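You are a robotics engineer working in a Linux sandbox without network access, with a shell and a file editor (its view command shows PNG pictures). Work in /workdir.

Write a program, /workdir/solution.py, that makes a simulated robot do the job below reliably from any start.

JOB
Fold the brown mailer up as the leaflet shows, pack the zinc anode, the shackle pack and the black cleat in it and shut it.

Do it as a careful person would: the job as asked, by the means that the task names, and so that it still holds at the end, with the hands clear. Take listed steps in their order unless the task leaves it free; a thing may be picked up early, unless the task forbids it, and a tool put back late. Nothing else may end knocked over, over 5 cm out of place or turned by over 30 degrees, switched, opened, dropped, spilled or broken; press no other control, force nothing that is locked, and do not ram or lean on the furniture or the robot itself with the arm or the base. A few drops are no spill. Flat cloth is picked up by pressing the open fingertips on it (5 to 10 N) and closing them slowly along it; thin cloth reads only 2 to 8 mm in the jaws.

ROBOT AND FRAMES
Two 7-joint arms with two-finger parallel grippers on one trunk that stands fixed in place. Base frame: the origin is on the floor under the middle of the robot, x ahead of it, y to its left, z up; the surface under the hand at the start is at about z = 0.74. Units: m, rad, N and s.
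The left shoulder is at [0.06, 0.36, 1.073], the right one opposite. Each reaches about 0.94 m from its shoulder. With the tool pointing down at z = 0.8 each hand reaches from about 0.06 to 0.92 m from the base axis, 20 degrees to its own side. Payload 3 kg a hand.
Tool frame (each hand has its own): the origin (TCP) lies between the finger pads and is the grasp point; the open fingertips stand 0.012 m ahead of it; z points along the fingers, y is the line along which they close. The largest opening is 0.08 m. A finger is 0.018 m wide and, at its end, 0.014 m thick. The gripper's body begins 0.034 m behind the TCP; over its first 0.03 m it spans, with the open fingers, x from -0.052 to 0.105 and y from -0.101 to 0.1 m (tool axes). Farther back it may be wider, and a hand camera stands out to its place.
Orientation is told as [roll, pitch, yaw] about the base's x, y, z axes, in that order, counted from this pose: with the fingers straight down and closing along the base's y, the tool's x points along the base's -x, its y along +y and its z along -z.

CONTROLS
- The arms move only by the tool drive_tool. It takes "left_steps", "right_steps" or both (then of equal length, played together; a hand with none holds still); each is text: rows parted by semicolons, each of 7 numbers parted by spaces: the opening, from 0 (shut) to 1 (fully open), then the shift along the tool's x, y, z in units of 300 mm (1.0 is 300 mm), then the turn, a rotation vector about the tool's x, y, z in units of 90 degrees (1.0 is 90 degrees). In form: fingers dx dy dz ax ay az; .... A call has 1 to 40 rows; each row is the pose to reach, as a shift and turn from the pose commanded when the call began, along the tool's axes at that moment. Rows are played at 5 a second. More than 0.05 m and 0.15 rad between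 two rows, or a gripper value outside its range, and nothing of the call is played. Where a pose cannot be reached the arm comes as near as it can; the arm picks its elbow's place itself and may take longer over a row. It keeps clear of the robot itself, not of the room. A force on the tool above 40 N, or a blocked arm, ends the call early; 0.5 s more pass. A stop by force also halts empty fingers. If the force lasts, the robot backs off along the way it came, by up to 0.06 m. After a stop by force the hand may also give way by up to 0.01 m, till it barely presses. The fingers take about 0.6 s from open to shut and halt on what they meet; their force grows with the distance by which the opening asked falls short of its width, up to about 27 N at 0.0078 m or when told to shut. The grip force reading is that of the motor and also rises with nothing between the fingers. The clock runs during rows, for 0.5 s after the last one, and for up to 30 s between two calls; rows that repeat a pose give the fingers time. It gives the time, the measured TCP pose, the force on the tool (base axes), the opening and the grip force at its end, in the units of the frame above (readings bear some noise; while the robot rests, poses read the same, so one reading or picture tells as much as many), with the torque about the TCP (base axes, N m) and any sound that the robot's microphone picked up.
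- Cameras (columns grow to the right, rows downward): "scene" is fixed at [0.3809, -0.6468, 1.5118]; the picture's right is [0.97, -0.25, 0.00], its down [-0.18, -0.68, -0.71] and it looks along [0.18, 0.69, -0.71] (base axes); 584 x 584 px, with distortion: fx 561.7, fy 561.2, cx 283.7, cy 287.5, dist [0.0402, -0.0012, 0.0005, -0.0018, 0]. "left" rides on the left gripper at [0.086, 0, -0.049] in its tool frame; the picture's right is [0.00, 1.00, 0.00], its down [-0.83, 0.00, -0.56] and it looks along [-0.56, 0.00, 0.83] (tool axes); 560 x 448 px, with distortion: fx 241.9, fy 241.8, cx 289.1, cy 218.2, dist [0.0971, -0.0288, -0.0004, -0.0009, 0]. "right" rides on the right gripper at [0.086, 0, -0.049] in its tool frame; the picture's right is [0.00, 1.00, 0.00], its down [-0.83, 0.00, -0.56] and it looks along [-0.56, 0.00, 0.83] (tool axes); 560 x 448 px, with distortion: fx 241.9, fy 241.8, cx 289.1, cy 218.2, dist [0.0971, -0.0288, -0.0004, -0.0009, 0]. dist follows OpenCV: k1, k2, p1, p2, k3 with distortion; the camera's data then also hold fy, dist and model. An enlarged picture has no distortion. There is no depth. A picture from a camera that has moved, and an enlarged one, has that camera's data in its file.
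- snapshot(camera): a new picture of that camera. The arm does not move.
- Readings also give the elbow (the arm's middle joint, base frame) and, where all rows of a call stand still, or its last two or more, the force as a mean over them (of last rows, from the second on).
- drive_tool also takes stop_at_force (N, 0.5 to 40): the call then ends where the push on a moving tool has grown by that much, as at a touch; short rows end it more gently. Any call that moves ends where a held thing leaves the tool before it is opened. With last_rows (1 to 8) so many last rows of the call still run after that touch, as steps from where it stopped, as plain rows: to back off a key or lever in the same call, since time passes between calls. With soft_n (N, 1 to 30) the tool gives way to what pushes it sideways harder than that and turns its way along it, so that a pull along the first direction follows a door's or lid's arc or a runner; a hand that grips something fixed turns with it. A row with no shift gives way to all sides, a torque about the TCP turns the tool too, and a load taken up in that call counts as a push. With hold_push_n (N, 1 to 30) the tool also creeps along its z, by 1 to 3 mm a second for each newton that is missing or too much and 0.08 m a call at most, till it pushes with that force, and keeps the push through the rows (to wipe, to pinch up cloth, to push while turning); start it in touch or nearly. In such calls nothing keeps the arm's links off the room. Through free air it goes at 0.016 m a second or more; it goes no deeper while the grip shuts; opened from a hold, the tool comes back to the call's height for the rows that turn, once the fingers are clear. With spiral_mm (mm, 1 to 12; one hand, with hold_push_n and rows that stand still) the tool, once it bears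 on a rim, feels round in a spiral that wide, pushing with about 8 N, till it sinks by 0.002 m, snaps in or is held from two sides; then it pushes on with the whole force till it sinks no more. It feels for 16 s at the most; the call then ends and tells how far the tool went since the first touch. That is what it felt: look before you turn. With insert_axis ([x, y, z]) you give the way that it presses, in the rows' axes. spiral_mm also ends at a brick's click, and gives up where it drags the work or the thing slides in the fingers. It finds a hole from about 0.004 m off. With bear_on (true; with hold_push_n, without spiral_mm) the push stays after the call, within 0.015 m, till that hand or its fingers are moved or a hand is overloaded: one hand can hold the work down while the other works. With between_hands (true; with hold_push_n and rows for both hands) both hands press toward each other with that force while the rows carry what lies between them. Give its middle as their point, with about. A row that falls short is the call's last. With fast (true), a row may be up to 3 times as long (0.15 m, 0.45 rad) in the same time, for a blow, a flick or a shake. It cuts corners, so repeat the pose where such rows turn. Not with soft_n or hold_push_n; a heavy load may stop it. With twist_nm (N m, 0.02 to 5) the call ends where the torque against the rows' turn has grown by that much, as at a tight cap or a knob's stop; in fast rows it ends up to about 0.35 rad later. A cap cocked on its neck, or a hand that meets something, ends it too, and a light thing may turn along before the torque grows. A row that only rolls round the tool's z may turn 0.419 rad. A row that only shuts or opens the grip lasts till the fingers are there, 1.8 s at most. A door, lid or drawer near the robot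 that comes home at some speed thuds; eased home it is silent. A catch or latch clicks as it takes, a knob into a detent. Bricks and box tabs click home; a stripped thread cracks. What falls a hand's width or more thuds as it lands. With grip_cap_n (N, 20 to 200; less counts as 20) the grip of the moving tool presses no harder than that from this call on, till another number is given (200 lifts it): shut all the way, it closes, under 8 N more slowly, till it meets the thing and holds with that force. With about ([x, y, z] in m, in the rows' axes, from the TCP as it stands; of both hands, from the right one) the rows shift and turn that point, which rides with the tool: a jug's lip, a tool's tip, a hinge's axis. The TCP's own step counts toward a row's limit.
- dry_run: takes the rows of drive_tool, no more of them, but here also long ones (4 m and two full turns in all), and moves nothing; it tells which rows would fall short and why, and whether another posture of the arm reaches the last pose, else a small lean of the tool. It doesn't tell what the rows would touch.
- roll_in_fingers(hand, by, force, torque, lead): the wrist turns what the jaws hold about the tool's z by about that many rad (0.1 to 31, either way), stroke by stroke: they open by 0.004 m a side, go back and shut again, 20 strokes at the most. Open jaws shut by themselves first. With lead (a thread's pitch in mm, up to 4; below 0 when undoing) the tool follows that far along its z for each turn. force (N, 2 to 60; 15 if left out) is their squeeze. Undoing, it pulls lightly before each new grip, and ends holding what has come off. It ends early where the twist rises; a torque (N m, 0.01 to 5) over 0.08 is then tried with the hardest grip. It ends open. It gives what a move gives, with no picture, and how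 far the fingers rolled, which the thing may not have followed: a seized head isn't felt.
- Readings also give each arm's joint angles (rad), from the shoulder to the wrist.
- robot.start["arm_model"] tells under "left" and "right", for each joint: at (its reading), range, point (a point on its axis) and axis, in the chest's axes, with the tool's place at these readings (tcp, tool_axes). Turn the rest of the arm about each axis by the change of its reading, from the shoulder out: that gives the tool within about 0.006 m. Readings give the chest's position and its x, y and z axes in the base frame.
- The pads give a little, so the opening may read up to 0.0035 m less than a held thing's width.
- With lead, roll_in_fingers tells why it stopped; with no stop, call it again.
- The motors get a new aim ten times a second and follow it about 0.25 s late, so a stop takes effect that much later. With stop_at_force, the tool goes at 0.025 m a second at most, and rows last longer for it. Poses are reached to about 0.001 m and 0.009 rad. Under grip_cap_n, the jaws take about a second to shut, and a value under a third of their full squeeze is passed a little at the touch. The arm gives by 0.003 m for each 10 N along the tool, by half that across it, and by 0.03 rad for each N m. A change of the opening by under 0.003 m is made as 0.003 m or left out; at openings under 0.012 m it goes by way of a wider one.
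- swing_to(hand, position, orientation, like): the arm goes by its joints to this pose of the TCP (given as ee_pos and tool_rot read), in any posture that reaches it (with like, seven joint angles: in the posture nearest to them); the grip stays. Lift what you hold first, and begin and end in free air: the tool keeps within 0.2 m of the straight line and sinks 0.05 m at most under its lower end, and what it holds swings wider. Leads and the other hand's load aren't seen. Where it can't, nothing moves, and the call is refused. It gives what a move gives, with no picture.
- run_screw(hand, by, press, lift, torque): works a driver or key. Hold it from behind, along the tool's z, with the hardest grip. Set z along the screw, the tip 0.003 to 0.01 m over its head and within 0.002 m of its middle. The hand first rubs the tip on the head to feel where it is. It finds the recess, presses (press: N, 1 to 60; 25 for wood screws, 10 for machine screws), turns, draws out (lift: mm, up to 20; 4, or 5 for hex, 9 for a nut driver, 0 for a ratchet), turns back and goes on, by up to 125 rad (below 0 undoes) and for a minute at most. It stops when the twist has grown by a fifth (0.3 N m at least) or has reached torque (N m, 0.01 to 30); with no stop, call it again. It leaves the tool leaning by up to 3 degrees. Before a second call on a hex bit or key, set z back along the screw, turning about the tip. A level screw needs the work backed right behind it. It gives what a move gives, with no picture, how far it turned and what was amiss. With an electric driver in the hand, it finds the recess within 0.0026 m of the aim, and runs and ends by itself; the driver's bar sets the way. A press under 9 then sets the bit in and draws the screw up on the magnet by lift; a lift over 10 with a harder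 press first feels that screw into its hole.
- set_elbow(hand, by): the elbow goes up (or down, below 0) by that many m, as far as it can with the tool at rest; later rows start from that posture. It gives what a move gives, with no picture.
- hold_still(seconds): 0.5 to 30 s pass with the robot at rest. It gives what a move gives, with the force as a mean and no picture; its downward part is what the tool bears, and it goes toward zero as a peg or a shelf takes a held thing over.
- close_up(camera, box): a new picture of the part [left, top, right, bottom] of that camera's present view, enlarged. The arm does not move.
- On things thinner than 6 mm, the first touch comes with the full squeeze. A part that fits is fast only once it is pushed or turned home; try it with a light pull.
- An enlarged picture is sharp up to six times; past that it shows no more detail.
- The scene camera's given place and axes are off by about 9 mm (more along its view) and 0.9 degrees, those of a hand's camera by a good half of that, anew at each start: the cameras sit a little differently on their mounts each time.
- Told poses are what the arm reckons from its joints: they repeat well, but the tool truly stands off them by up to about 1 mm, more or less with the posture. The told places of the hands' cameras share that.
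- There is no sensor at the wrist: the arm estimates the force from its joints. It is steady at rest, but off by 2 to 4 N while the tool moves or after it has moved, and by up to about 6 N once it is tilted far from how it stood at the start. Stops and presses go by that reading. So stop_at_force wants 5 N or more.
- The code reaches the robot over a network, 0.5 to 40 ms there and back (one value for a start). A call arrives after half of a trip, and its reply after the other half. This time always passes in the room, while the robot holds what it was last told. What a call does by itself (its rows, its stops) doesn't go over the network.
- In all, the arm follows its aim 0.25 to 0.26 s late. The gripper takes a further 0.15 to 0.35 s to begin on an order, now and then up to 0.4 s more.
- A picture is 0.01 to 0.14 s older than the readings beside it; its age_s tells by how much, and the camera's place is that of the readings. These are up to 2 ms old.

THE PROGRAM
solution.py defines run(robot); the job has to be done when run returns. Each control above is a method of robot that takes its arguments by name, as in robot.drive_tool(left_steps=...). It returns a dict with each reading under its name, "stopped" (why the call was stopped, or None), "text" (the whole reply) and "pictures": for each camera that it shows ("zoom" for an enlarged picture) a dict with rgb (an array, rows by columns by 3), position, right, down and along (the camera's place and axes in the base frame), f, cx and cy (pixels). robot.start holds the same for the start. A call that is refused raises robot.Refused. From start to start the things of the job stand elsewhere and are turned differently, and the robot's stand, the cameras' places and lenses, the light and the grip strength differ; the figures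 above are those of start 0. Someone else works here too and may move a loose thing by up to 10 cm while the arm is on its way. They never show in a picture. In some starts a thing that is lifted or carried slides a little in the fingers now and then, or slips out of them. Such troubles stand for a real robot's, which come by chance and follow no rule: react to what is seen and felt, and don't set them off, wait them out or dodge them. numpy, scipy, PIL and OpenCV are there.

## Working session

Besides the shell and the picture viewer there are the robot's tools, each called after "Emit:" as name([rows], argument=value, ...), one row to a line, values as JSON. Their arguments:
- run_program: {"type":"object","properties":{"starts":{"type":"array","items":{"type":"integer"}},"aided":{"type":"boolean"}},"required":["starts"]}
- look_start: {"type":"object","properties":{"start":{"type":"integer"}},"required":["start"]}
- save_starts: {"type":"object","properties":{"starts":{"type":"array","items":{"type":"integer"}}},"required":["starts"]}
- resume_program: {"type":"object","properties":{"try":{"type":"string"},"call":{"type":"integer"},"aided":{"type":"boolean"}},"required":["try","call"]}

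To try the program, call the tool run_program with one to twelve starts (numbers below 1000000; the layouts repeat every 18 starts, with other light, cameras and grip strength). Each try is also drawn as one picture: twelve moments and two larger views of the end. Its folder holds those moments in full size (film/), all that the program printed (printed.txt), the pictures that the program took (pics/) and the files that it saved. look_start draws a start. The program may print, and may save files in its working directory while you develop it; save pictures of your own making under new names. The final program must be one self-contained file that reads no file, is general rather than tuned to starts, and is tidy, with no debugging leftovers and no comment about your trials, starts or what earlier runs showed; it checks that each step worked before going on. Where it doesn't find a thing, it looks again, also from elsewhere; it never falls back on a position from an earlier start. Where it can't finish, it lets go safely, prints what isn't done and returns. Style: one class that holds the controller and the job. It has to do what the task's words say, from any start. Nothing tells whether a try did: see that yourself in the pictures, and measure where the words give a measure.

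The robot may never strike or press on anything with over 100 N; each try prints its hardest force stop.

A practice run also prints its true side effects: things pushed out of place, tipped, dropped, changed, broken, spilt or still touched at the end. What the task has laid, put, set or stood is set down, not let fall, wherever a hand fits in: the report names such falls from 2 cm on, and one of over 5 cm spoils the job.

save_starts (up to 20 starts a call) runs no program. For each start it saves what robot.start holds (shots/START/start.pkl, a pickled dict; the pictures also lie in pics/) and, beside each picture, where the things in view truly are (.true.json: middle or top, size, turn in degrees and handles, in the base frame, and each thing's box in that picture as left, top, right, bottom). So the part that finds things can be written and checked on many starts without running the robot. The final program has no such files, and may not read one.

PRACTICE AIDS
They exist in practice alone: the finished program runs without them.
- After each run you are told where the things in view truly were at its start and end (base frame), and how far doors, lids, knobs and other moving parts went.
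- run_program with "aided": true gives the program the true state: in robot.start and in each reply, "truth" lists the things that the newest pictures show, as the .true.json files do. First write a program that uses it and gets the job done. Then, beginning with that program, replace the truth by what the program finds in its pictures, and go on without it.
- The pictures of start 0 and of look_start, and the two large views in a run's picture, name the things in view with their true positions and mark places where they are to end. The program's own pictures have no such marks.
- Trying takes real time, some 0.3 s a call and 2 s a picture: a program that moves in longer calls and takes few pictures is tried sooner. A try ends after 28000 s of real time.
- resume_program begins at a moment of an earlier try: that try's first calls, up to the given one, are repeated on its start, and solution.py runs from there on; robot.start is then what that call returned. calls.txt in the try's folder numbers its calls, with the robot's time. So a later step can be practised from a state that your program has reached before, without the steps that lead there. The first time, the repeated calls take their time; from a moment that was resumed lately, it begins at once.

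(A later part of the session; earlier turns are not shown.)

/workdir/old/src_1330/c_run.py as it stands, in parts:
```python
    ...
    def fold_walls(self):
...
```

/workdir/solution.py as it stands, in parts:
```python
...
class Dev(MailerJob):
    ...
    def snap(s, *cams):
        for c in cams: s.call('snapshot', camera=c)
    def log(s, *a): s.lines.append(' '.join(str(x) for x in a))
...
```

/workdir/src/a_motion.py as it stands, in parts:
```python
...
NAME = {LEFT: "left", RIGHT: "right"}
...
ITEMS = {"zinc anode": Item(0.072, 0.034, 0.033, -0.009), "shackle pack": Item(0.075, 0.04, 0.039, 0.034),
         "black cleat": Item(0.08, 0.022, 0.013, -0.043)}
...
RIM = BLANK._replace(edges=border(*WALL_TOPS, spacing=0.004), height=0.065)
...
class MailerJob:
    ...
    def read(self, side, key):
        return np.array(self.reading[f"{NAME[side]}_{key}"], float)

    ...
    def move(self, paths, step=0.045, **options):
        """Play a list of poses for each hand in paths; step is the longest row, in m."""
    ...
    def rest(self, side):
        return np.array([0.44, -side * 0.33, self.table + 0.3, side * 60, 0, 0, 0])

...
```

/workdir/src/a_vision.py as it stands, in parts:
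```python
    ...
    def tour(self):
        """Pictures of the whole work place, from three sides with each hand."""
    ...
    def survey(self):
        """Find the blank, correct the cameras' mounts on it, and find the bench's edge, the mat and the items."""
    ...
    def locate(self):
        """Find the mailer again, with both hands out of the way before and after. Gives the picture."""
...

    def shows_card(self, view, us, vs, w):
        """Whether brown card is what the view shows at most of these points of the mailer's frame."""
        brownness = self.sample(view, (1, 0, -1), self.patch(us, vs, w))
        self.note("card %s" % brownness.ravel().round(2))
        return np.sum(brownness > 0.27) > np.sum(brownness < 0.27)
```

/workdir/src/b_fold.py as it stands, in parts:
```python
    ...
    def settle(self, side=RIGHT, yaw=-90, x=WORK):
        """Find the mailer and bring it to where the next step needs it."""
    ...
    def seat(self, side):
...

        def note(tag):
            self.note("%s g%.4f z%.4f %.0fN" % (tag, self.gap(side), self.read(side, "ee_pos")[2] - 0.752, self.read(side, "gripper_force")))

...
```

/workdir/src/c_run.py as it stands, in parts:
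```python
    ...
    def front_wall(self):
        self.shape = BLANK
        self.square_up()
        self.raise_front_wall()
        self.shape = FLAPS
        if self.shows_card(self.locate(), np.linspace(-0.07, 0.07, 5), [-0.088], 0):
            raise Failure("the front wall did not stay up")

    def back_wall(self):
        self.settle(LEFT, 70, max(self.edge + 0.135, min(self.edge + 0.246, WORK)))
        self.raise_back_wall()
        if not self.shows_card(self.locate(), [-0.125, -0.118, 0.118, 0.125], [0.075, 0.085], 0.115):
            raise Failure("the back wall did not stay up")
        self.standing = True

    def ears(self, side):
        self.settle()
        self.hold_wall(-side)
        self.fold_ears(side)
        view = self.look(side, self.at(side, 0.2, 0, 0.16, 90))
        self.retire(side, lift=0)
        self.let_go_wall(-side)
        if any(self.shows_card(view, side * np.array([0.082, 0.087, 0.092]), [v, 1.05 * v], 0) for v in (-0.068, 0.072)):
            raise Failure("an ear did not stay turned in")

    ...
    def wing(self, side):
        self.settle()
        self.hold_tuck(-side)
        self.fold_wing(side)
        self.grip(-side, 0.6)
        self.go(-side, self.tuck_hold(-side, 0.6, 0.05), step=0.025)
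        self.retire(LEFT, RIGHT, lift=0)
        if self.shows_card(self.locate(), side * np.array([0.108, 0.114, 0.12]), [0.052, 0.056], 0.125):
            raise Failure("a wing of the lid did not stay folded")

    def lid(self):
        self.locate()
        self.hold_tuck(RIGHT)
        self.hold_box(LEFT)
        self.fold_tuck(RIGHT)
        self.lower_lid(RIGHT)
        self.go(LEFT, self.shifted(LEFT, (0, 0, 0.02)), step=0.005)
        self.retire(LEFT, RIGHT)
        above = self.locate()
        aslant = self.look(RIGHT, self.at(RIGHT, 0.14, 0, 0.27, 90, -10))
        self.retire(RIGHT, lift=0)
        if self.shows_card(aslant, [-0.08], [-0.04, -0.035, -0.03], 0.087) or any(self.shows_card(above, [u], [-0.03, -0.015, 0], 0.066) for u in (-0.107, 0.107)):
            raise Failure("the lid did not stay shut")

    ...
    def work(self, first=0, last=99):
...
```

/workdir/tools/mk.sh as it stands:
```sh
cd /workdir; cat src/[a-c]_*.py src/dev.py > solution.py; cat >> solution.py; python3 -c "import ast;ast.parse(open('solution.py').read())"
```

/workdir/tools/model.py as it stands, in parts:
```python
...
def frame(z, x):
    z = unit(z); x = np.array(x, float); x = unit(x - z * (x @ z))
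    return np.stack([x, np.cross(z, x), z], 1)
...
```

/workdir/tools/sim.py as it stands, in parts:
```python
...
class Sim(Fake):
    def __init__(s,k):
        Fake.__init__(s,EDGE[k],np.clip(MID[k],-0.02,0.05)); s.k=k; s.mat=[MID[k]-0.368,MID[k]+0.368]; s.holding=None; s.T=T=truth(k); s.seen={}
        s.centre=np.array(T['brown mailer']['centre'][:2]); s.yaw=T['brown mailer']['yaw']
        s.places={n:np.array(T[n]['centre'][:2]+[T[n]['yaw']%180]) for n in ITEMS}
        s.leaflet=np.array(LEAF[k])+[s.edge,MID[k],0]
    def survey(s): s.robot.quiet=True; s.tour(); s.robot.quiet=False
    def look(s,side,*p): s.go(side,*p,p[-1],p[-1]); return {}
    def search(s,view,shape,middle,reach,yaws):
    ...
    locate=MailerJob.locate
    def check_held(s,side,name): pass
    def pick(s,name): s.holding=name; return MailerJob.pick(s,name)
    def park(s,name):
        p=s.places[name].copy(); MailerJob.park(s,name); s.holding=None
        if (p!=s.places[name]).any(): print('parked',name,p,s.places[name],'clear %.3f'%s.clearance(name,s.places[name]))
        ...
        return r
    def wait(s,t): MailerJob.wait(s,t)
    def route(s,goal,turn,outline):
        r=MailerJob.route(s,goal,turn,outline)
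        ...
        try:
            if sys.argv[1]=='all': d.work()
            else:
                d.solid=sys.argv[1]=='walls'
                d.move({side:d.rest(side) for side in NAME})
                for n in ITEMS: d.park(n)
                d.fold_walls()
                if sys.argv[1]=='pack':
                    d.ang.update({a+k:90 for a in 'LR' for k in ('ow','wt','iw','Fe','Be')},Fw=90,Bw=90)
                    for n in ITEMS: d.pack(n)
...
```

```bash
cd /workdir; python3 - <<'E'
def sub(path, pairs):
    s=open(path).read()
    for a,b in pairs:
        assert s.count(a)==1, (path, a[:70], s.count(a))
        s=s.replace(a,b)
    open(path,'w').write(s)
sub('src/a_vision.py',[('''    def shows_card(self, view, us, vs, w):
        """Whether brown card is what the view shows at most of these points of the mailer's frame."""''','''    def card_share(self, view, us, vs, w):
        """The share of these points of the mailer's frame at which the view shows brown card."""'''),
("        return np.sum(brownness > 0.27) > np.sum(brownness < 0.27)\n","        return np.mean(brownness > 0.27)\n")])
sub('src/c_run.py',[
("self.shows_card(self.locate(), np.linspace(-0.07, 0.07, 5), [-0.088], 0):","self.card_share(self.locate(), np.linspace(-0.07, 0.07, 7), [-0.088], 0) > 0.6:"),
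("not self.shows_card(self.locate(), [-0.125, -0.118, 0.118, 0.125], [0.075, 0.085], 0.115):","self.card_share(self.locate(), [-0.125, -0.118, 0.118, 0.125], [0.075, 0.085], 0.115) < 0.3:"),
("any(self.shows_card(view, side * np.array([0.082, 0.087, 0.092]), [v, 1.05 * v], 0) for v in (-0.068, 0.072)):","self.card_share(view, side * np.array([0.082, 0.087, 0.092]), [-0.072, -0.068, 0.072, 0.076], 0) > 0.3:"),
("self.shows_card(self.locate(), side * np.array([0.108, 0.114, 0.12]), [0.052, 0.056], 0.125):","self.card_share(self.locate(), side * np.array([0.11, 0.116, 0.122]), [0.052, 0.056], 0.125) > 0.4:"),
("""        if self.shows_card(aslant, [-0.08], [-0.04, -0.035, -0.03], 0.087) or any(self.shows_card(above, [u], [-0.03, -0.015, 0], 0.066) for u in (-0.107, 0.107)):
""","""        along = np.linspace(-0.04, 0.04, 9)
        if self.card_share(aslant, [-0.08], along, 0.087) > 0.2 or self.card_share(above, [-0.107, 0.107], along, 0.066) > 0.2:
"""),
])
sub('tools/sim.py',[("s.seen={}","pass"),
("    def survey(s): s.robot.quiet=True; s.tour(); s.robot.quiet=False\n","    def survey(s): s.robot.quiet=True; s.move({side:s.rest(side) for side in NAME}); s.tour(); s.robot.quiet=False\n"),
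("    def check_held(s,side,name): pass\n","""    def check_held(s): pass
    def gap(s,side): return ITEMS[s.holding].held if getattr(s,'holding',None) and s.pose[side][6]==0 else MailerJob.gap(s,side)
    def card_share(s,view,us,vs,w): return 1 if w==0.115 else 0
    def gained(s): s.locate(); return True
"""),
("""            if sys.argv[1]=='all': d.work()
            else:
                d.solid=sys.argv[1]=='walls'
                d.move({side:d.rest(side) for side in NAME})
                for n in ITEMS: d.park(n)
                d.fold_walls()
""","""            d.survey()
            if sys.argv[1]=='all': d.work(1)
            else:
                d.solid=sys.argv[1]=='walls'
                d.work(1,2); d.settle()
"""),
("    def note","    def note") if False else ("    def wait(s,t): MailerJob.wait(s,t)\n","    def note(s,t,j=0):\n        if t.startswith(('RETRY','FAIL')): print(t)\n"),
("d.ang.update({a+k:90 for a in 'LR' for k in ('ow','wt','iw','Fe','Be')},Fw=90,Bw=90)","d.ang.update({a+k:90 for a in 'LR' for k in ('ow','wt','iw','Fe','Be')},Fw=90,Bw=90); d.shape=RIM"),
])
E
timeout 500 python3 tools/sim.py all 8 2>&1 | cut -c1-260
```

```text
===== 8
parked black cleat [ 0.418  0.168 71.   ] [0.412 0.27  0.   ] clear 0.019
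#56 front_wall>raise_front_wall (9 rows): r.body-Fw -1@8
#58 front_wall>raise_front_wall (8 rows): r.body-Fw -1@0
#90 back_wall>raise_back_wall (7 rows): r.block-stand 9@4
#94 back_wall>raise_back_wall (12 rows): r.body-tuck -1@10, r.block-tuck -1@8, r.block-lid -1@11
#95 back_wall>raise_back_wall (9 rows): r.body-lid -1@6, r.body-tuck 0@4, r.body-Llidwg -1@8, r.cam-tuck -1@8, r.block-lid -1@8, r.block-Llidwg -0@8
#97 back_wall>raise_back_wall (18 rows): r.body-lid -1@0, r.body-tuck -1@2, r.block-lid -0@2, r.block-Llidwg 0@2, r.l7-lid -1@0, r.l7-tuck -1@2, r.l7-Llidwg -0@0, r.l6-tuck 2@0, r.block-tuck -1@4
#106 settle>carry (4 rows): r.wrist-tuck 1@3
#107 pinch>grip (1 rows): r.wrist-tuck 1@0
#108 settle>carry (36 rows): r.body-lid -1@8, r.cam-Rlidwg 0@0, r.l7-lid -1@4, r.l7-tuck -1@0, r.l7-Rlidwg -1@0, r.l6-tuck 1@4, r.wrist-tuck -1@2, r.body-Rlidwg -1@8, r.block-lid -1@4, r.block-Rlidwg 2@16
#134 ears>fold_ears (5 rows): r.cam-Fw -1@4, r.cam-RFe 1@4
#167 ears>fold_ears (5 rows): l.cam-Fw -1@4, l.cam-LFe 1@4
#177 ears>fold_ears (5 rows): ARMS l.body/r.block 14@4
#192 left_side>lift_flap (8 rows): r.body-lid -1@7, r.body-Rlidwg -1@4, r.l7-Rlidwg -1@7
#197 left_side>lift_flap (8 rows): r.body-lid -1@0, r.body-Rlidwg -1@2, r.l7-Rlidwg -0@0
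#202 left_side>hold_lid (8 rows): r.body-Rlidwg -1@2
#208 left_side>roll_side (34 rows): l.body-Liw -1@26
#213 roll_side>seat (3 rows): l.body-Low -1@2, l.body-Lwt -1@2, l.body-Liw -1@2
#214 seat>grip (1 rows): l.body-Low -1@0, l.body-Lwt -1@0, l.body-Liw -1@0
#226 right_side>lift_flap (8 rows): l.body-lid -1@4, l.body-Llidwg -1@6, l.l7-Llidwg -0@4
#231 right_side>lift_flap (8 rows): l.body-lid -1@2, l.body-Llidwg -1@0, l.l7-Llidwg -0@2
#234 right_side>roll_side (34 rows): r.body-Riw -1@26
#239 roll_side>seat (3 rows): r.body-Row -1@2, r.body-Rwt -1@2, r.body-Riw -1@2
#240 seat>grip (1 rows): r.body-Row -1@0, r.body-Rwt -1@0, r.body-Riw -1@0
#255 persist>pack (12 rows): l.body-Low 2@11, l.body-Lwt 2@11, l.body-Liw 2@11, l.body-Row 2@11, l.body-Rwt 2@11, l.body-Riw 2@11
#256 let_go>grip (1 rows): l.body-Low 2@0, l.body-Lwt 2@0, l.body-Liw 2@0, l.body-Row 2@0, l.body-Rwt 2@0, l.body-Riw 2@0
#268 persist>pack (12 rows): r.body-Row 2@11, r.body-Rwt 2@11, r.body-Riw 2@11
#269 let_go>grip (1 rows): r.body-Row 2@0, r.body-Rwt 2@0, r.body-Riw 2@0
#281 persist>pack (12 rows): l.body-Low 2@11, l.body-Lwt 2@11, l.body-Liw 2@11
#282 let_go>grip (1 rows): l.body-Low 2@0, l.body-Lwt 2@0, l.body-Liw 2@0
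The mailer is folded, packed and shut.
t 787
```

```bash
cd /workdir; cat > /tmp/job.py <<'E'
def job(d):
    d.work(); d.snap("scene")
E
cp /tmp/job.py tools/job_full.py; bash tools/mk.sh < /tmp/job.py; python3 -m pyflakes solution.py 2>&1 | head
```

```text
python3.13: No module named pyflakes
```

Emit:
run_program(starts=[39,36,50,41], aided=true)

```text
start 39: the program ran to its end; ended at 925 s after 446 calls; force stops 0; side effects: none; picture: runs/053_start39/film.png
truly, at the start (base frame, m): brown mailer middle [0.503, -0.053, 0.741], turned -16.0 degrees; zinc anode middle [0.36, 0.155, 0.748], turned -118.0 degrees; brown mailer inside top [0.504, -0.049, 0.743], turned -16.0 degrees; shackle pack middle [0.372, -0.266, 0.748], turned -45.0 degrees; black cleat middle [0.446, 0.288, 0.748], turned 16.0 degrees; brown mailer left lid wing middle [0.45, 0.14, 0.741], turned to 0.0 degrees (shut 90.0, open 0.0); brown mailer lid middle [0.55, 0.11, 0.741], turned to -0.0 degrees (shut 90.0, open 0.0); brown mailer tuck flap middle [0.573, 0.187, 0.741], turned to -0.0 degrees (shut 90.0, open 0.0); brown mailer left back ear middle [0.417, 0.06, 0.741], turned to 0.0 degrees (shut 90.0, open 0.0); brown mailer back wall middle [0.527, 0.029, 0.741], turned to -0.0 degrees (shut 90.0, open 0.0); brown mailer right front ear middle [0.588, -0.166, 0.741], turned to -0.0 degrees (shut 90.0, open 0.0); brown mailer right inner wall middle [0.689, -0.108, 0.741], turned to 0.0 degrees (shut 90.0, open 0.0); brown mailer right wall top middle [0.656, -0.098, 0.741], turned to 0.0 degrees (shut 90.0, open 0.0); brown mailer right outer wall middle [0.623, -0.088, 0.741], turned to -0.0 degrees (shut 90.0, open 0.0); brown mailer right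 lid wing middle [0.651, 0.08, 0.741], turned to 0.0 degrees (shut 90.0, open 0.0); brown mailer left outer wall middle [0.383, -0.018, 0.741], turned to -0.0 degrees (shut 90.0, open 0.0)
truly, at the end (base frame, m): brown mailer middle [0.56, -0.027, 0.741], turned -88.0 degrees; zinc anode middle [0.567, -0.016, 0.751], turned 2.0 degrees; brown mailer inside top [0.564, -0.027, 0.743], turned -88.0 degrees; shackle pack middle [0.565, -0.06, 0.751], turned 2.0 degrees; black cleat middle [0.564, 0.019, 0.751], turned 1.0 degrees; wing nut middle [0.465, 0.43, 0.751], turned -90.0 degrees; wing nut middle [0.525, 0.43, 0.751], turned -75.0 degrees; red pouring cup middle [0.605, 0.398, 0.77], turned -90.0 degrees; green fin core middle [0.374, 0.459, 0.749], turned -90.0 degrees; white vent tube middle [0.605, 0.452, 0.775], turned -90.0 degrees; brown mailer right lid wing middle [0.558, -0.108, 0.816], turned to 93.7 degrees (shut 90.0, open 0.0); brown mailer right wall top middle [0.562, -0.118, 0.805], turned to 83.3 degrees (shut 90.0, open 0.0); brass bush middle [0.46, 0.525, 0.749], turned -90.0 degrees; brown mailer tuck flap middle [0.499, -0.029, 0.864], turned to 37.3 degrees (shut 90.0, open 0.0); brass bush middle [0.515, 0.525, 0.749], turned -90.0 degrees; brown mailer right outer wall middle [0.562, -0.121, 0.773], turned to 89.6 degrees (shut 90.0, open 0.0)
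truly, parts that move: brown mailer left lid wing turns from 90 (shut) to 0 (open) degrees: 0 at the start, 0 to 160.7 on the way, 93.1 at the end; brown mailer lid turns from 90 (shut) to 0 (open) degrees: -0 at the start, -1.1 to 87 on the way, 53.7 at the end; brown mailer tuck flap turns from 90 (shut) to 0 (open) degrees: -0 at the start, -0.9 to 85.9 on the way, 37.3 at the end; brown mailer left back ear turns from 90 (shut) to 0 (open) degrees: 0 at the start, -4 to 137.6 on the way, 89.5 at the end; brown mailer back wall turns from 90 (shut) to 0 (open) degrees: -0 at the start, -0.1 to 137.4 on the way, 91.2 at the end; brown mailer right front ear turns from 90 (shut) to 0 (open) degrees: -0 at the start, -12.5 to 150.9 on the way, 89.5 at the end; brown mailer right inner wall turns from 90 (shut) to 0 (open) degrees: 0 at the start, 0 to 99.4 on the way, 96 at the end; brown mailer right wall top turns from 90 (shut) to 0 (open) degrees: 0 at the start, -0.3 to 98.6 on the way, 83.3 at the end
Stopped, because the tuck was missed. Not done: shut the lid.

start 36: the program ran to its end; ended at 874 s after 411 calls; force stops 0; side effects: none; picture: runs/053_start36/film.png
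truly, at the start (base frame, m): brown mailer middle [0.576, 0.077, 0.741], turned -167.0 degrees; zinc anode middle [0.785, 0.22, 0.748], turned -169.0 degrees; brown mailer inside top [0.577, 0.073, 0.743], turned -167.0 degrees; shackle pack middle [0.643, -0.305, 0.748], turned 30.0 degrees; black cleat middle [0.457, 0.272, 0.748], turned -100.0 degrees; brown mailer right lid wing middle [0.513, -0.112, 0.741], turned to 0.0 degrees (shut 90.0, open 0.0); brown mailer tuck flap middle [0.634, -0.166, 0.741], turned to -0.0 degrees (shut 90.0, open 0.0); brown mailer lid middle [0.615, -0.088, 0.741], turned to -0.0 degrees (shut 90.0, open 0.0); brown mailer front wall middle [0.556, 0.16, 0.741], turned to 0.0 degrees (shut 90.0, open 0.0); brown mailer right back ear middle [0.485, -0.031, 0.741], turned to 0.0 degrees (shut 90.0, open 0.0); wing nut middle [0.565, 0.43, 0.751], turned -90.0 degrees; red pouring cup middle [0.705, 0.398, 0.77], turned -90.0 degrees; brown mailer left front ear middle [0.667, 0.185, 0.741], turned to -0.0 degrees (shut 90.0, open 0.0); wing nut middle [0.625, 0.43, 0.751], turned -75.0 degrees; brown mailer back wall middle [0.596, -0.007, 0.741], turned to -0.0 degrees (shut 90.0, open 0.0); brown mailer right front ear middle [0.446, 0.132, 0.741], turned to -0.0 degrees (shut 90.0, open 0.0)
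truly, at the end (base frame, m): brown mailer middle [0.545, -0.021, 0.741], turned -93.0 degrees; zinc anode middle [0.552, -0.012, 0.751], turned 178.0 degrees; brown mailer inside top [0.549, -0.021, 0.743], turned -93.0 degrees; shackle pack middle [0.551, -0.055, 0.751], turned -3.0 degrees; black cleat middle [0.555, 0.022, 0.751], turned -3.0 degrees; green fin core middle [0.474, 0.459, 0.749], turned -90.0 degrees; wing nut middle [0.565, 0.43, 0.751], turned -90.0 degrees; brown mailer right wall top middle [0.541, -0.111, 0.805], turned to 83.8 degrees (shut 90.0, open 0.0); brown mailer right outer wall middle [0.541, -0.115, 0.773], turned to 89.6 degrees (shut 90.0, open 0.0); wing nut middle [0.625, 0.43, 0.751], turned -75.0 degrees; brown mailer right lid wing middle [0.542, -0.102, 0.78], turned to 94.0 degrees (shut 90.0, open 0.0); brown mailer left wall top middle [0.55, 0.069, 0.805], turned to 81.1 degrees (shut 90.0, open 0.0); brass bush middle [0.56, 0.525, 0.749], turned -90.0 degrees; red pouring cup middle [0.705, 0.398, 0.77], turned -90.0 degrees; brown mailer left outer wall middle [0.55, 0.072, 0.773], turned to 89.6 degrees (shut 90.0, open 0.0); brown mailer left inner wall middle [0.549, 0.065, 0.775], turned to 98.1 degrees (shut 90.0, open 0.0)
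truly, parts that move: brown mailer right lid wing turns from 90 (shut) to 0 (open) degrees: 0 at the start, -0.6 to 160.5 on the way, 94 at the end; brown mailer tuck flap turns from 90 (shut) to 0 (open) degrees: -0 at the start, -0.9 to 116.3 on the way, 89 at the end; brown mailer lid turns from 90 (shut) to 0 (open) degrees: -0 at the start, -1 to 90.6 on the way, 90.6 at the end; brown mailer front wall turns from 90 (shut) to 0 (open) degrees: 0 at the start, 0 to 140.9 on the way, 89.3 at the end; brown mailer right back ear turns from 90 (shut) to 0 (open) degrees: 0 at the start, -3.6 to 138.6 on the way, 89.5 at the end; brown mailer left front ear turns from 90 (shut) to 0 (open) degrees: -0 at the start, -12.4 to 148.6 on the way, 89.5 at the end; brown mailer back wall turns from 90 (shut) to 0 (open) degrees: -0 at the start, -0.1 to 137.1 on the way, 90.9 at the end; brown mailer right front ear turns from 90 (shut) to 0 (open) degrees: -0 at the start, -12.4 to 150.8 on the way, 89.5 at the end
The mailer is folded, packed and shut.

start 50: the program ran to its end; ended at 768 s after 350 calls; force stops 1, the hardest at 40 N; side effects: none; picture: runs/053_start50/film.png
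truly, at the start (base frame, m): brown mailer middle [0.685, 0.112, 0.741], turned -164.0 degrees; zinc anode middle [0.766, 0.275, 0.748], turned -10.0 degrees; brown mailer inside top [0.686, 0.108, 0.743], turned -164.0 degrees; shackle pack middle [0.531, -0.235, 0.748], turned 173.0 degrees; black cleat middle [0.733, 0.417, 0.748], turned -148.0 degrees; brown mailer right inner wall middle [0.499, 0.058, 0.741], turned to 0.0 degrees (shut 90.0, open 0.0); brown mailer right back ear middle [0.599, 0.0, 0.741], turned to 0.0 degrees (shut 90.0, open 0.0); brown mailer right wall top middle [0.532, 0.068, 0.741], turned to 0.0 degrees (shut 90.0, open 0.0); brown mailer right lid wing middle [0.631, -0.08, 0.741], turned to 0.0 degrees (shut 90.0, open 0.0); brown mailer right outer wall middle [0.565, 0.077, 0.741], turned to -0.0 degrees (shut 90.0, open 0.0); brown mailer right front ear middle [0.553, 0.161, 0.741], turned to -0.0 degrees (shut 90.0, open 0.0); brown mailer back wall middle [0.709, 0.03, 0.741], turned to -0.0 degrees (shut 90.0, open 0.0); brown mailer lid middle [0.732, -0.051, 0.741], turned to -0.0 degrees (shut 90.0, open 0.0); green fin core middle [0.524, 0.559, 0.749], turned -90.0 degrees; wing nut middle [0.615, 0.53, 0.751], turned -90.0 degrees; brown mailer tuck flap middle [0.754, -0.128, 0.741], turned to -0.0 degrees (shut 90.0, open 0.0)
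truly, at the end (base frame, m): brown mailer middle [0.538, -0.21, 0.741], turned -90.0 degrees; zinc anode middle [0.543, -0.203, 0.751], turned 1.0 degrees; brown mailer inside top [0.542, -0.21, 0.743], turned -90.0 degrees; shackle pack middle [0.608, -0.32, 0.748], turned -147.0 degrees; black cleat middle [0.733, 0.417, 0.748], turned -148.0 degrees; brown mailer tuck flap middle [0.592, -0.21, 0.937], turned to 1.0 degrees (shut 90.0, open 0.0); brown mailer right lid wing middle [0.593, -0.315, 0.857], turned to 0.1 degrees (shut 90.0, open 0.0); brown mailer right wall top middle [0.538, -0.3, 0.805], turned to 82.8 degrees (shut 90.0, open 0.0); brown mailer lid middle [0.593, -0.21, 0.857], turned to 0.7 degrees (shut 90.0, open 0.0); brown mailer right inner wall middle [0.538, -0.297, 0.774], turned to 96.5 degrees (shut 90.0, open 0.0); brown mailer right outer wall middle [0.538, -0.304, 0.773], turned to 89.6 degrees (shut 90.0, open 0.0); brown mailer front wall middle [0.484, -0.21, 0.773], turned to 90.1 degrees (shut 90.0, open 0.0); brown mailer left lid wing middle [0.593, -0.105, 0.857], turned to 0.1 degrees (shut 90.0, open 0.0); brown mailer left wall top middle [0.538, -0.12, 0.805], turned to 80.3 degrees (shut 90.0, open 0.0); brown mailer back wall middle [0.593, -0.21, 0.773], turned to 89.4 degrees (shut 90.0, open 0.0); glass cloth middle [0.575, -0.486, 0.757], its own corners [[0.65, -0.436, 0.743], [0.616, -0.556, 0.741], [0.642, -0.596, 0.758], [0.441, -0.426, 0.742]], 33% lying open
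truly, parts that move: brown mailer right inner wall turns from 90 (shut) to 0 (open) degrees: 0 at the start, 0 to 110.1 on the way, 96.5 at the end; brown mailer right back ear turns from 90 (shut) to 0 (open) degrees: 0 at the start, -4.8 to 141 on the way, 89.5 at the end; brown mailer right wall top turns from 90 (shut) to 0 (open) degrees: 0 at the start, -0.3 to 98.3 on the way, 82.8 at the end; brown mailer right lid wing turns from 90 (shut) to 0 (open) degrees: 0 at the start, -0.6 to 0.4 on the way, 0.1 at the end; brown mailer right outer wall turns from 90 (shut) to 0 (open) degrees: -0 at the start, -0.9 to 90 on the way, 89.6 at the end; brown mailer right front ear turns from 90 (shut) to 0 (open) degrees: -0 at the start, -11.3 to 148.1 on the way, 89.5 at the end; brown mailer back wall turns from 90 (shut) to 0 (open) degrees: -0 at the start, -0.1 to 137.9 on the way, 89.4 at the end; brown mailer lid turns from 90 (shut) to 0 (open) degrees: -0 at the start, -0.5 to 12.5 on the way, 0.7 at the end
Stopped, because a pose is out of reach. Not done: pack the zinc anode; pack the shackle pack; pack the black cleat; fold the right wing; fold the left wing; shut the lid.

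start 41: the program ran to its end; ended at 943 s after 444 calls; force stops 0; side effects: none; picture: runs/053_start41/film.png
truly, at the start (base frame, m): brown mailer middle [0.52, -0.03, 0.741], turned 15.0 degrees; zinc anode middle [0.709, 0.176, 0.748], turned -131.0 degrees; brown mailer inside top [0.519, -0.026, 0.743], turned 15.0 degrees; shackle pack middle [0.663, -0.258, 0.748], turned 72.0 degrees; black cleat middle [0.568, 0.274, 0.748], turned 134.0 degrees; brown mailer front wall middle [0.542, -0.112, 0.741], turned to 0.0 degrees (shut 90.0, open 0.0); brown mailer tuck flap middle [0.455, 0.211, 0.741], turned to -0.0 degrees (shut 90.0, open 0.0); brown mailer left front ear middle [0.432, -0.141, 0.741], turned to -0.0 degrees (shut 90.0, open 0.0); brown mailer lid middle [0.476, 0.134, 0.741], turned to -0.0 degrees (shut 90.0, open 0.0); brown mailer right lid wing middle [0.577, 0.161, 0.741], turned to 0.0 degrees (shut 90.0, open 0.0); brown mailer right front ear middle [0.652, -0.081, 0.741], turned to -0.0 degrees (shut 90.0, open 0.0); brown mailer left outer wall middle [0.399, -0.062, 0.741], turned to -0.0 degrees (shut 90.0, open 0.0); brown mailer left wall top middle [0.365, -0.071, 0.741], turned to -0.0 degrees (shut 90.0, open 0.0); brown mailer left lid wing middle [0.374, 0.107, 0.741], turned to 0.0 degrees (shut 90.0, open 0.0); wing nut middle [0.515, 0.48, 0.751], turned -90.0 degrees; brown mailer left inner wall middle [0.332, -0.08, 0.741], turned to -0.0 degrees (shut 90.0, open 0.0)
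truly, at the end (base frame, m): brown mailer middle [0.538, 0.01, 0.741], turned -93.0 degrees; zinc anode middle [0.547, 0.02, 0.751], turned 177.0 degrees; brown mailer inside top [0.542, 0.009, 0.743], turned -93.0 degrees; shackle pack middle [0.542, -0.025, 0.751], turned -3.0 degrees; black cleat middle [0.548, 0.053, 0.751], turned 176.0 degrees; wing nut middle [0.515, 0.48, 0.751], turned -90.0 degrees; brown mailer left wall top middle [0.543, 0.1, 0.805], turned to 81.1 degrees (shut 90.0, open 0.0); green fin core middle [0.424, 0.509, 0.749], turned -90.0 degrees; glass cloth middle [0.475, -0.536, 0.757], its own corners [[0.55, -0.486, 0.743], [0.516, -0.606, 0.741], [0.542, -0.646, 0.758], [0.341, -0.476, 0.742]], 33% lying open; brown mailer right wall top middle [0.534, -0.081, 0.805], turned to 81.4 degrees (shut 90.0, open 0.0); wing nut middle [0.575, 0.48, 0.751], turned -75.0 degrees; brown mailer left outer wall middle [0.543, 0.103, 0.773], turned to 89.6 degrees (shut 90.0, open 0.0); red pouring cup middle [0.655, 0.448, 0.77], turned -90.0 degrees; brown mailer left lid wing middle [0.543, 0.091, 0.78], turned to 91.5 degrees (shut 90.0, open 0.0); brown mailer left inner wall middle [0.543, 0.096, 0.775], turned to 98.2 degrees (shut 90.0, open 0.0); brown mailer right outer wall middle [0.534, -0.084, 0.773], turned to 89.6 degrees (shut 90.0, open 0.0)
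truly, parts that move: brown mailer front wall turns from 90 (shut) to 0 (open) degrees: 0 at the start, -0.1 to 141.7 on the way, 89.2 at the end; brown mailer tuck flap turns from 90 (shut) to 0 (open) degrees: -0 at the start, -0.8 to 114.5 on the way, 89.3 at the end; brown mailer left front ear turns from 90 (shut) to 0 (open) degrees: -0 at the start, -14.1 to 148.7 on the way, 89.5 at the end; brown mailer lid turns from 90 (shut) to 0 (open) degrees: -0 at the start, -0.9 to 90.4 on the way, 90.4 at the end; brown mailer right lid wing turns from 90 (shut) to 0 (open) degrees: 0 at the start, -0.9 to 164.8 on the way, 92 at the end; brown mailer right front ear turns from 90 (shut) to 0 (open) degrees: -0 at the start, -14.1 to 150.1 on the way, 89.5 at the end; brown mailer left outer wall turns from 90 (shut) to 0 (open) degrees: -0 at the start, -0 to 90.2 on the way, 89.6 at the end; brown mailer left wall top turns from 90 (shut) to 0 (open) degrees: -0 at the start, -0 to 95.6 on the way, 81.1 at the end
The mailer is folded, packed and shut.
```

```bash
cd /workdir; cat > tools/l.sh <<'E'
# l.sh run from to : log excerpt, compact
sed -n "/STEP $2 /,/STEP $3 /p" runs/$1/log.txt | sed -E 's/ (LBe|LFe|RBe|RFe|Low|Row)=(89|90)//g; s/; the commanded pose.*//; s/ (Liw|Riw)=9[4-9] / /g; s/ (Lwt|Rwt)=8[0-6] / /g' | cut -c1-${4:-190}
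E
bash tools/l.sh 053_start39 12 99 | head -45; echo; bash tools/l.sh 053_start50 7 99 | head -70
```

```text
#372 STEP 12 shut the lid t794 Llidwg=93 Rlidwg=94 | d(1.2 -0.5 0) -0.9 t0 | l(1 0 -1) r(-1 0 -1)
#376 tuck held t801 Bw=90 Llidwg=93 Rlidwg=94 | d(1.2 -0.5 0) 0.1 t0 | l(1 -0 0) r(-1 2 -0)
#380 box held t807 Bw=90 Fw=90 Llidwg=93 Rlidwg=94 | d(1.2 -0.5 0) 0.1 t0 | l(0 2 5) r(-1 2 -1)
#385 tuck bent t817 Bw=90 Fw=90 Llidwg=93 lid=5 Rlidwg=94 tuck=79 | d(2.3 8.5 1) 0.1 t0 | l(1 3 3) r(-3 1 -0)
#388 tuck done t821 Bw=91 Fw=90 Llidwg=93 Rlidwg=94 tuck=42 | d(2.3 8.5 0) 0.1 t0 | l(0 3 1) r(-1 1 -0)
#390 over tuck t826 Bw=91 Fw=90 Llidwg=93 Rlidwg=94 tuck=42 | d(2.3 8.5 0) 0.1 t0 | l(0 3 2) r(-0 1 0)
#391 lid 9 t828 Bw=91 Fw=90 Llidwg=93 lid=10 Rlidwg=94 tuck=52 | d(2.3 8.5 0) 0.1 t0 | l(0 3 2) r(0 -0 -0)
#392 lid 18 t830 Bw=91 Fw=90 Llidwg=93 lid=19 Rlidwg=94 tuck=59 | d(2.3 8.5 0) 0.1 t0 | l(1 2 2) r(1 0 1)
#393 lid 28 t832 Bw=91 Fw=90 Llidwg=93 lid=31 Rlidwg=94 tuck=63 | d(2.3 8.5 0) 0.1 t0 | l(1 2 2) r(-0 2 3)
#394 lid 36 t833 Fw=90 Llidwg=93 lid=39 Rlidwg=94 tuck=78 | d(2.3 8.5 0) 0.1 t0 | l(1 3 2) r(-3 -1 4)
#395 lid 42 t835 Fw=90 Llidwg=93 lid=49 Rlidwg=94 tuck=86 | d(3.4 9.5 0) 0.1 t0 | l(1 2 2) r(-3 2 3)
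#396 lid 48 t836 Fw=90 Llidwg=93 lid=60 Rlidwg=94 tuck=80 | d(3.5 17.5 0) 1.1 t0 | l(2 2 1) r(-4 -0 5)
#397 lid 56 t837 Fw=90 Llidwg=93 lid=68 Rlidwg=94 tuck=64 | d(3.6 24.5 0) 0.1 t0 | l(0 2 0) r(-1 -0 2)
#398 lid 65 t838 Fw=90 Llidwg=93 lid=76 Rlidwg=94 tuck=60 | d(4.6 26.5 0) 0.1 t0 | l(0 2 0) r(-2 0 1)
#399 shut 70 t840 Fw=90 Llidwg=93 lid=74 Rlidwg=94 tuck=46 | d(4.6 23.5 0) 0.1 t0 | l(1 2 1) r(-1 0 2)
#400 shut 80 t840 Fw=90 Llidwg=93 lid=82 Rlidwg=94 tuck=46 | d(4.6 23.5 0) 0.1 t0 | l(0 2 1) r(-2 -0 2)
#401 off right [0.5 0.2 3.1] [-4.1 -1.6  6.8]
#401 shut 90 t842 Fw=90 Llidwg=93 lid=86 Rlidwg=94 tuck=41 | d(4.6 23.5 0) 0.1 t0 | l(0 2 1) r(-4 -2 7)
#403 lifted t847 Fw=91 Llidwg=93 lid=78 Rlidwg=94 tuck=40 | d(8.5 17.4 0) 0.1 t0 | l(1 2 0) r(-0 -0 0)
#405 off right [0.4 0.2 4.1] [-3.8 -2.   9.6]
#406 pressed t855 Fw=91 Llidwg=93 lid=87 Rlidwg=94 tuck=37 | d(7.5 19.4 0) 1.1 t0 | l(1 2 0) r(-3 -2 10)
#407 shut t856 Fw=91 Llidwg=93 lid=79 Rlidwg=94 tuck=37 | d(7.5 19.4 0) 1.1 t0 | l(1 2 1) r(-1 -1 -1)
#411 located 0.74 t864 Bw=91 Fw=91 Llidwg=93 lid=54 Rlidwg=94 tuck=37 | d(-0.5 46.9 0) 0.3 t0 at [ 0.513 -0.029] -88.3 | l(1 1 0) r(-0 0 -1)
#415 card [0.53 0.53 0.53 0.53 0.53 0.53 0.56 0.57 0.48] t871 Rlidwg=94 tuck=37 | d(-0.5 46.9 0) 0.3 t0 | l(0 0 0) r(-1 1 1)
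#415 RETRY the lid did not stay shut t871 Rlidwg=94 tuck=37 | d(-0.5 46.9 0) 0.3 t0 | l(0 0 0) r(-1 1 1)
#417 located 0.74 t875 Bw=91 Fw=91 Llidwg=93 lid=54 Rlidwg=94 tuck=37 | d(1.6 40.6 0) 0.2 t0 at [ 0.519 -0.027] -88.2 | l(-0 0 -0) r(-1 -1 -1)
#422 RETRY the tuck was missed t883 Bw=91 Fw=91 Llidwg=93 lid=54 Rlidwg=94 tuck=37 | d(1.6 40.6 0) 0.2 t0 | l(-0 0 -1) r(-2 -0 -1)
#427 located 0.74 t892 Bw=91 Fw=91 Llidwg=93 lid=54 Rlidwg=94 tuck=37 | d(1.1 42.1 0) 0.3 t0 at [ 0.518 -0.027] -88.3 | l(0 0 -0) r(-1 -0 -1)
#432 RETRY the tuck was missed t903 Bw=91 Fw=91 Llidwg=93 lid=54 Rlidwg=94 tuck=37 | d(1.1 42.1 0) 0.3 t0 | l(0 0 -1) r(-1 -0 0)
#437 located 0.74 t911 Bw=91 Fw=91 Llidwg=93 lid=54 Rlidwg=94 tuck=37 | d(0.8 41.9 0) 0.4 t0 at [ 0.518 -0.027] -88.4 | l(0 1 -0) r(-0 0 -0)
#442 RETRY the tuck was missed t920 Bw=91 Fw=91 Llidwg=93 lid=54 Rlidwg=94 tuck=37 | d(0.8 41.9 0) 0.4 t0 | l(1 0 0) r(-1 1 -1)
#445 FAILED the tuck was missed t926 Rlidwg=94 tuck=37 | d(0.8 41.9 0) 0.4 t0 | l(0 0 0) r(-1 -1 -1)

#273 STEP 7 pack the zinc anode t625 true [0.646, 0.349, 0.748] 0.0 | d(0.6 -1.5 0) 0.2 t0 | l(-1 -1 -0) r(-0 -1 0)
#274 off right [ 1.1  0.7 -2.9] [-1.7 -1.5 -2.6]
#275 located 1.00 t628 Bw=89 Fw=90 Rwt=83 | d(-0.8 0.9 0) 0.3 t0 at [0.533 0.047] -90.3 | l(-2 -1 1) r(-2 -2 -3)
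#279 found zinc anode 0.97 [ 0.646  0.353 -0.254] t636 true [0.646, 0.349, 0.748] 0.0 | d(-0.8 0.9 0) 0.3 t0 | l(-1 0 1) r(-1 -1 -1)
#282 gripped 0.0329 t641 | d(-0.8 0.9 0) 0.3 t0 | l(-2 0 2) r(-1 -1 -1)
#285 lowered 0.0329 0.0210 t650 Bw=89 Fw=90 Rwt=83 | d(-1.8 0.9 1) 0.3 t0 | l(-2 -1 3) r(-1 -1 -2)
#289 off right [ 0.7  0.6 -2.9] [-0.9 -2.  -2.8]
#290 located 1.00 t658 Bw=89 Fw=90 Rwt=83 | d(-1.5 0.9 0) 0.2 t0 at [0.533 0.048] -90.2 | l(-0 -1 2) r(-1 -2 -3)
#291 gained 27 t661 Rwt=83 | d(-1.5 0.9 0) 0.2 t0 | l(-1 -1 1) r(-0 0 -2)
#291 RETRY the zinc anode is not in the mailer t661 true [0.538, 0.056, 0.751] 0.0 | d(-1.5 0.9 0) 0.2 t0 | l(-1 -1 1) r(-0 0 -2)
#291 gained 0 t661 Rwt=83 | d(-1.5 0.9 0) 0.2 t0 | l(-1 -1 1) r(-0 0 -2)
#294 found zinc anode 0.98 [0.537 0.059 0.172] t665 true [0.538, 0.056, 0.751] 0.0 | d(-1.5 0.9 0) 0.2 t0 | l(-2 1 2) r(-1 -0 -1)
#301 carried t681 Bw=89 Fw=90 Rwt=83 | d(-1.4 -2.0 0) 0.0 t0 at [ 0.54  -0.211] -90.0 | l(-1 1 -0) r(-0 -2 -1)
#304 located 1.00 t688 Bw=89 Fw=90 Rwt=83 | d(-1.1 0.7 0) -0.2 t0 at [ 0.537 -0.211] -89.8 | l(-3 -1 -0) r(-1 -2 -1)
#308 not found zinc anode 0.33 [ 0.419  0.08  84.   ] t696 true [0.543, -0.203, 0.751] 1.0 | d(-1.1 0.7 0) -0.2 t0 | l(-2 -1 -0) r(-0 -1 -1)
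#325 spot zinc anode 0.95 [ 0.54  -0.203  0.   ] t725 true [0.543, -0.203, 0.751] 1.0 | d(-1.1 0.7 0) -0.2 t0 | l(-1 -1 1) r(0 -1 -3)
#327 !!  ['left hand out of reach, approached as far as the arm can: row 12 (row 12: the arm is stretched; short by 0.004 m and 0.0 rad)'] 
#327 RETRY a pose is out of reach t734 Bw=89 Rwt=83 | d(-1.1 0.7 0) -0.2 t0 | l(-2 1 -0) r(-1 -1 -2)
#329 !!  ['left hand out of reach, approached as far as the arm can: row 1 (row 1: the arm is stretched; short by 0.013 m and 0.0 rad)'] 
#330 !!  ['left hand out of reach, approached as far as the arm can: row 1 (row 1: the arm is stretched; short by 0.021 m and 0.0 rad)'] 
#331 !!  ['left hand out of reach, approached as far as the arm can: row 1 (row 1: the arm is stretched; short by 0.017 m and 0.0 rad)'] 
#332 !!  ['right hand out of reach, approached as far as the arm can: row 13 (row 13: the arm would meet the other arm; short by 0.007 m and 0.122 rad)'] 
#332 RETRY a pose is out of reach t742 Bw=89 Rwt=83 | d(-1.1 0.7 0) -0.2 t0 | l(10 -4 1) r(-12 2 -1)
#334 !!  ['left hand out of reach, approached as far as the arm can: row 1 (row 1: the arm is stretched; short by 0.012 m and 0.0 rad)'] 
#335 !!  ['left hand out of reach, approached as far as the arm can: row 1 (row 1: the arm is stretched; short by 0.021 m and 0.0 rad)'] 
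#336 off left [-2.9  4.2 -4.2] [ 18.2  -6.8 -10.2]
#337 !! stopped (right hand): the force on the tool passed its limit at 40 N (the readings are from after the stop); t  
#338 off right [ 0.5 -1.5  3. ] [ 0.7 -0.4 -1.7]
#341 !!  ['right hand out of reach, approached as far as the arm can: row 8 (row 8: the arm would meet the other arm; short by 0.005 m and 0.052 rad)'] 
#341 RETRY a pose is out of reach t756 Rwt=83 | d(-1.1 0.7 0) -0.2 t0 | l(-2 0 -1) r(-1 -2 -2)
#343 !!  ['left hand out of reach, approached as far as the arm can: row 1 (row 1: the arm is stretched; short by 0.012 m and 0.0 rad)'] 
#344 !!  ['left hand out of reach, approached as far as the arm can: row 1 (row 1: the arm is stretched; short by 0.026 m and 0.0 rad)'] 
#349 FAILED a pose is out of reach t768 Fw=90 Rwt=83 | d(-1.1 0.7 0) -0.2 t0 | l(-1 -1 1) r(-0 -2 -1)
```

```bash
cd /workdir; for s in 39 36 50 41; do echo == $s; grep -E "RETRY|MOVED|not loc|not found|gained| level | card " runs/053_start$s/log.txt | sed -E 's/ (LBe|LFe|RBe|RFe|Low|Row)=(89|90)//g; s/(card \[.*\]).*/\1/; s/(gained [0-9]+).*/\1/' | cut -c1-150 | head -30; grep -c eased runs/053_start$s/log.txt; done
```

```text
== 39
#29 RETRY the zinc anode is not in the jaws t54 true [0.577, 0.261, 0.748] 162.0 | d(1.4 -0.5 0) 0.3 t0 | l(-0 0 0) r(-1 0 -0)
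#91 card [0.05 0.01 0.01 0.03 0.03 0.05 0.07]
#133 card [0.58 0.58 0.6  0.6  0.57 0.59 0.58 0.58]
#185 card [-0.27 -0.24 -0.21 -0.28 -0.24 -0.21 -0.25 -0.29 -0.3  -0.22 -0.28 -0.29]
#220 card [-0.39 -0.4  -0.41 -0.39 -0.39 -0.39 -0.04 -0.05 -0.05 -0.03 -0.05 -0.07]
#233 level t517 Bw=69 Fw=89 LBe=79 LFe=84 Liw=7 Low=34 Lwt=8 RBe=80 RFe=87 | d(1.5 1.5 1) -0.3 t1 | l(0 1 -0) r(-0 -1 1)
#269 level t593 Fw=89 Liw=98 Lwt=81 RFe=87 Riw=8 Row=34 Rwt=9 | d(-0.7 2.1 1) 0.6 t0 | l(1 2 1) r(0 -1 -1)
#302 gained 143
#302 gained 0
#317 gained 821
#317 gained 0
#332 gained 332
#352 card [-0.35 -0.35 -0.36 -0.36 -0.36 -0.36]
#372 card [-0.27 -0.25 -0.25 -0.24 -0.29 -0.28]
#415 card [0.53 0.53 0.53 0.53 0.53 0.53 0.56 0.57 0.48]
#415 RETRY the lid did not stay shut t871 Rlidwg=94 Rwt=83 tuck=37 | d(-0.5 46.9 0) 0.3 t0 | l(0 0 0) r(-1 1 1)
#422 RETRY the tuck was missed t883 Bw=91 Fw=91 Liw=98 Llidwg=93 Lwt=81 lid=54 Rlidwg=94 Rwt=83 tuck=37 | d(1.6 40.6 0) 0.2 t0 | l(-0 0 -1) r(-2 -0 -1
#432 RETRY the tuck was missed t903 Bw=91 Fw=91 Liw=98 Llidwg=93 Lwt=81 lid=54 Rlidwg=94 Rwt=83 tuck=37 | d(1.1 42.1 0) 0.3 t0 | l(0 0 -1) r(-1 -0 0)
#442 RETRY the tuck was missed t920 Bw=91 Fw=91 Liw=98 Llidwg=93 Lwt=81 lid=54 Rlidwg=94 Rwt=83 tuck=37 | d(0.8 41.9 0) 0.4 t0 | l(1 0 0) r(-1 1 -1)
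2
== 36
#86 card [-0.02 -0.02 -0.02 -0.02 -0.02 -0.02 -0.02]
#128 card [0.44 0.45 0.49 0.49 0.45 0.46 0.48 0.47]
#180 card [-0.11 -0.11 -0.17 -0.11 -0.13 -0.24 -0.42 -0.44 -0.45 -0.4  -0.45 -0.46]
#215 card [-0.15 -0.16 -0.16 -0.14 -0.15 -0.16 -0.15 -0.28 -0.29 -0.19 -0.26 -0.36]
#228 level t514 Bw=69 Fw=90 LBe=81 LFe=86 Liw=7 Low=35 Lwt=8 RBe=79 RFe=87 | d(-0.2 1.0 1) -0.4 t0 | l(0 3 -4) r(1 -1 1)
#264 level t593 Fw=90 Liw=98 Lwt=81 RFe=86 Riw=8 Row=34 Rwt=9 | d(-2.9 2.0 1) 1.0 t0 | l(0 1 -2) r(-1 0 -2)
#297 gained 120
#297 gained 0
#312 gained 696
#312 gained 0
#327 gained 352
#347 card [-0.46 -0.47 -0.44 -0.44 -0.45 -0.46]
#367 card [-0.34 -0.45 -0.46 -0.17 -0.31 -0.44]
#410 card [-0.46 -0.35 -0.41 -0.34 -0.35 -0.43 -0.44 -0.48 -0.49]
#410 card [-0.24 -0.42 -0.32 -0.39 -0.41 -0.4  -0.42 -0.43 -0.44 -0.4  -0.44 -0.4  -0.44 -0.39 -0.17 -0.4  -0.15 -0.42]
2
== 50
#75 card [0.1  0.1  0.1  0.1  0.09 0.09 0.09]
#117 card [0.63 0.62 0.61 0.61 0.61 0.61 0.59 0.58]
#169 card [-0.29 -0.3  -0.27 -0.3  -0.3  -0.28 -0.13 -0.16 -0.18 -0.13 -0.16 -0.18]
#204 card [-0.36 -0.37 -0.4  -0.36 -0.37 -0.36 -0.35 -0.39 -0.35 -0.36 -0.41 -0.4 ]
#217 level t504 Bw=69 Fw=90 LBe=80 LFe=86 Liw=7 Low=35 Lwt=8 RBe=80 RFe=85 | d(1.7 1.4 1) -0.8 t0 | l(-1 2 -1) r(-2 0 1)
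#258 level t591 Fw=90 Liw=99 Lwt=80 RFe=85 Riw=9 Row=33 Rwt=10 | d(-0.4 -0.5 1) 0.2 t0 | l(-0 0 4) r(-3 1 -3)
#291 gained 27
#291 RETRY the zinc anode is not in the mailer t661 true [0.538, 0.056, 0.751] 0.0 | d(-1.5 0.9 0) 0.2 t0 | l(-1 -1 1) r(-0 0 -2)
#291 gained 0
#308 not found zinc anode 0.33 [ 0.419  0.08  84.   ] t696 true [0.543, -0.203, 0.751] 1.0 | d(-1.1 0.7 0) -0.2 t0 | l(-2 -1 -0) r(-0 -1 -1)
#327 RETRY a pose is out of reach t734 Bw=89 Liw=99 Lwt=80 Rwt=83 | d(-1.1 0.7 0) -0.2 t0 | l(-2 1 -0) r(-1 -1 -2)
#332 RETRY a pose is out of reach t742 Bw=89 Liw=99 Lwt=80 Rwt=83 | d(-1.1 0.7 0) -0.2 t0 | l(10 -4 1) r(-12 2 -1)
#341 RETRY a pose is out of reach t756 Liw=99 Lwt=80 Riw=96 Rwt=83 | d(-1.1 0.7 0) -0.2 t0 | l(-2 0 -1) r(-1 -2 -2)
3
== 41
#96 card [ 0.01  0.03 -0.03  0.02 -0.04  0.03  0.03]
#138 card [0.55 0.55 0.57 0.57 0.54 0.55 0.58 0.56]
#190 card [-0.29 -0.27 -0.3  -0.28 -0.2  -0.27 -0.34 -0.38 -0.4  -0.35 -0.38 -0.41]
#225 card [-0.09 -0.11 -0.11 -0.14 -0.13 -0.12 -0.25 -0.24 -0.27 -0.24 -0.26 -0.26]
#238 level t541 Bw=69 Fw=89 LBe=80 LFe=85 Liw=7 Low=35 Lwt=8 RBe=81 RFe=86 | d(0.4 0.5 1) -0.2 t0 | l(-2 0 0) r(3 1 1)
#283 level t632 Fw=89 Liw=98 Lwt=81 RFe=86 Riw=8 Row=34 Rwt=8 | d(-1.2 1.0 1) 0.6 t0 | l(1 -1 1) r(-1 -1 -1)
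#330 gained 127
#330 gained 0
#345 gained 685
#345 gained 0
#360 gained 401
#380 card [-0.33 -0.34 -0.36 -0.32 -0.34 -0.37]
#400 card [-0.34 -0.36 -0.4  -0.35 -0.34 -0.39]
#443 card [-0.35 -0.35 -0.35 -0.34 -0.37 -0.4  -0.41 -0.37 -0.14]
#443 card [-0.33 -0.29 -0.32 -0.3  -0.32 -0.25 -0.3  -0.3  -0.21 -0.32 -0.24 -0.34 -0.26 -0.33 -0.29 -0.35 -0.31 -0.35]
7
```

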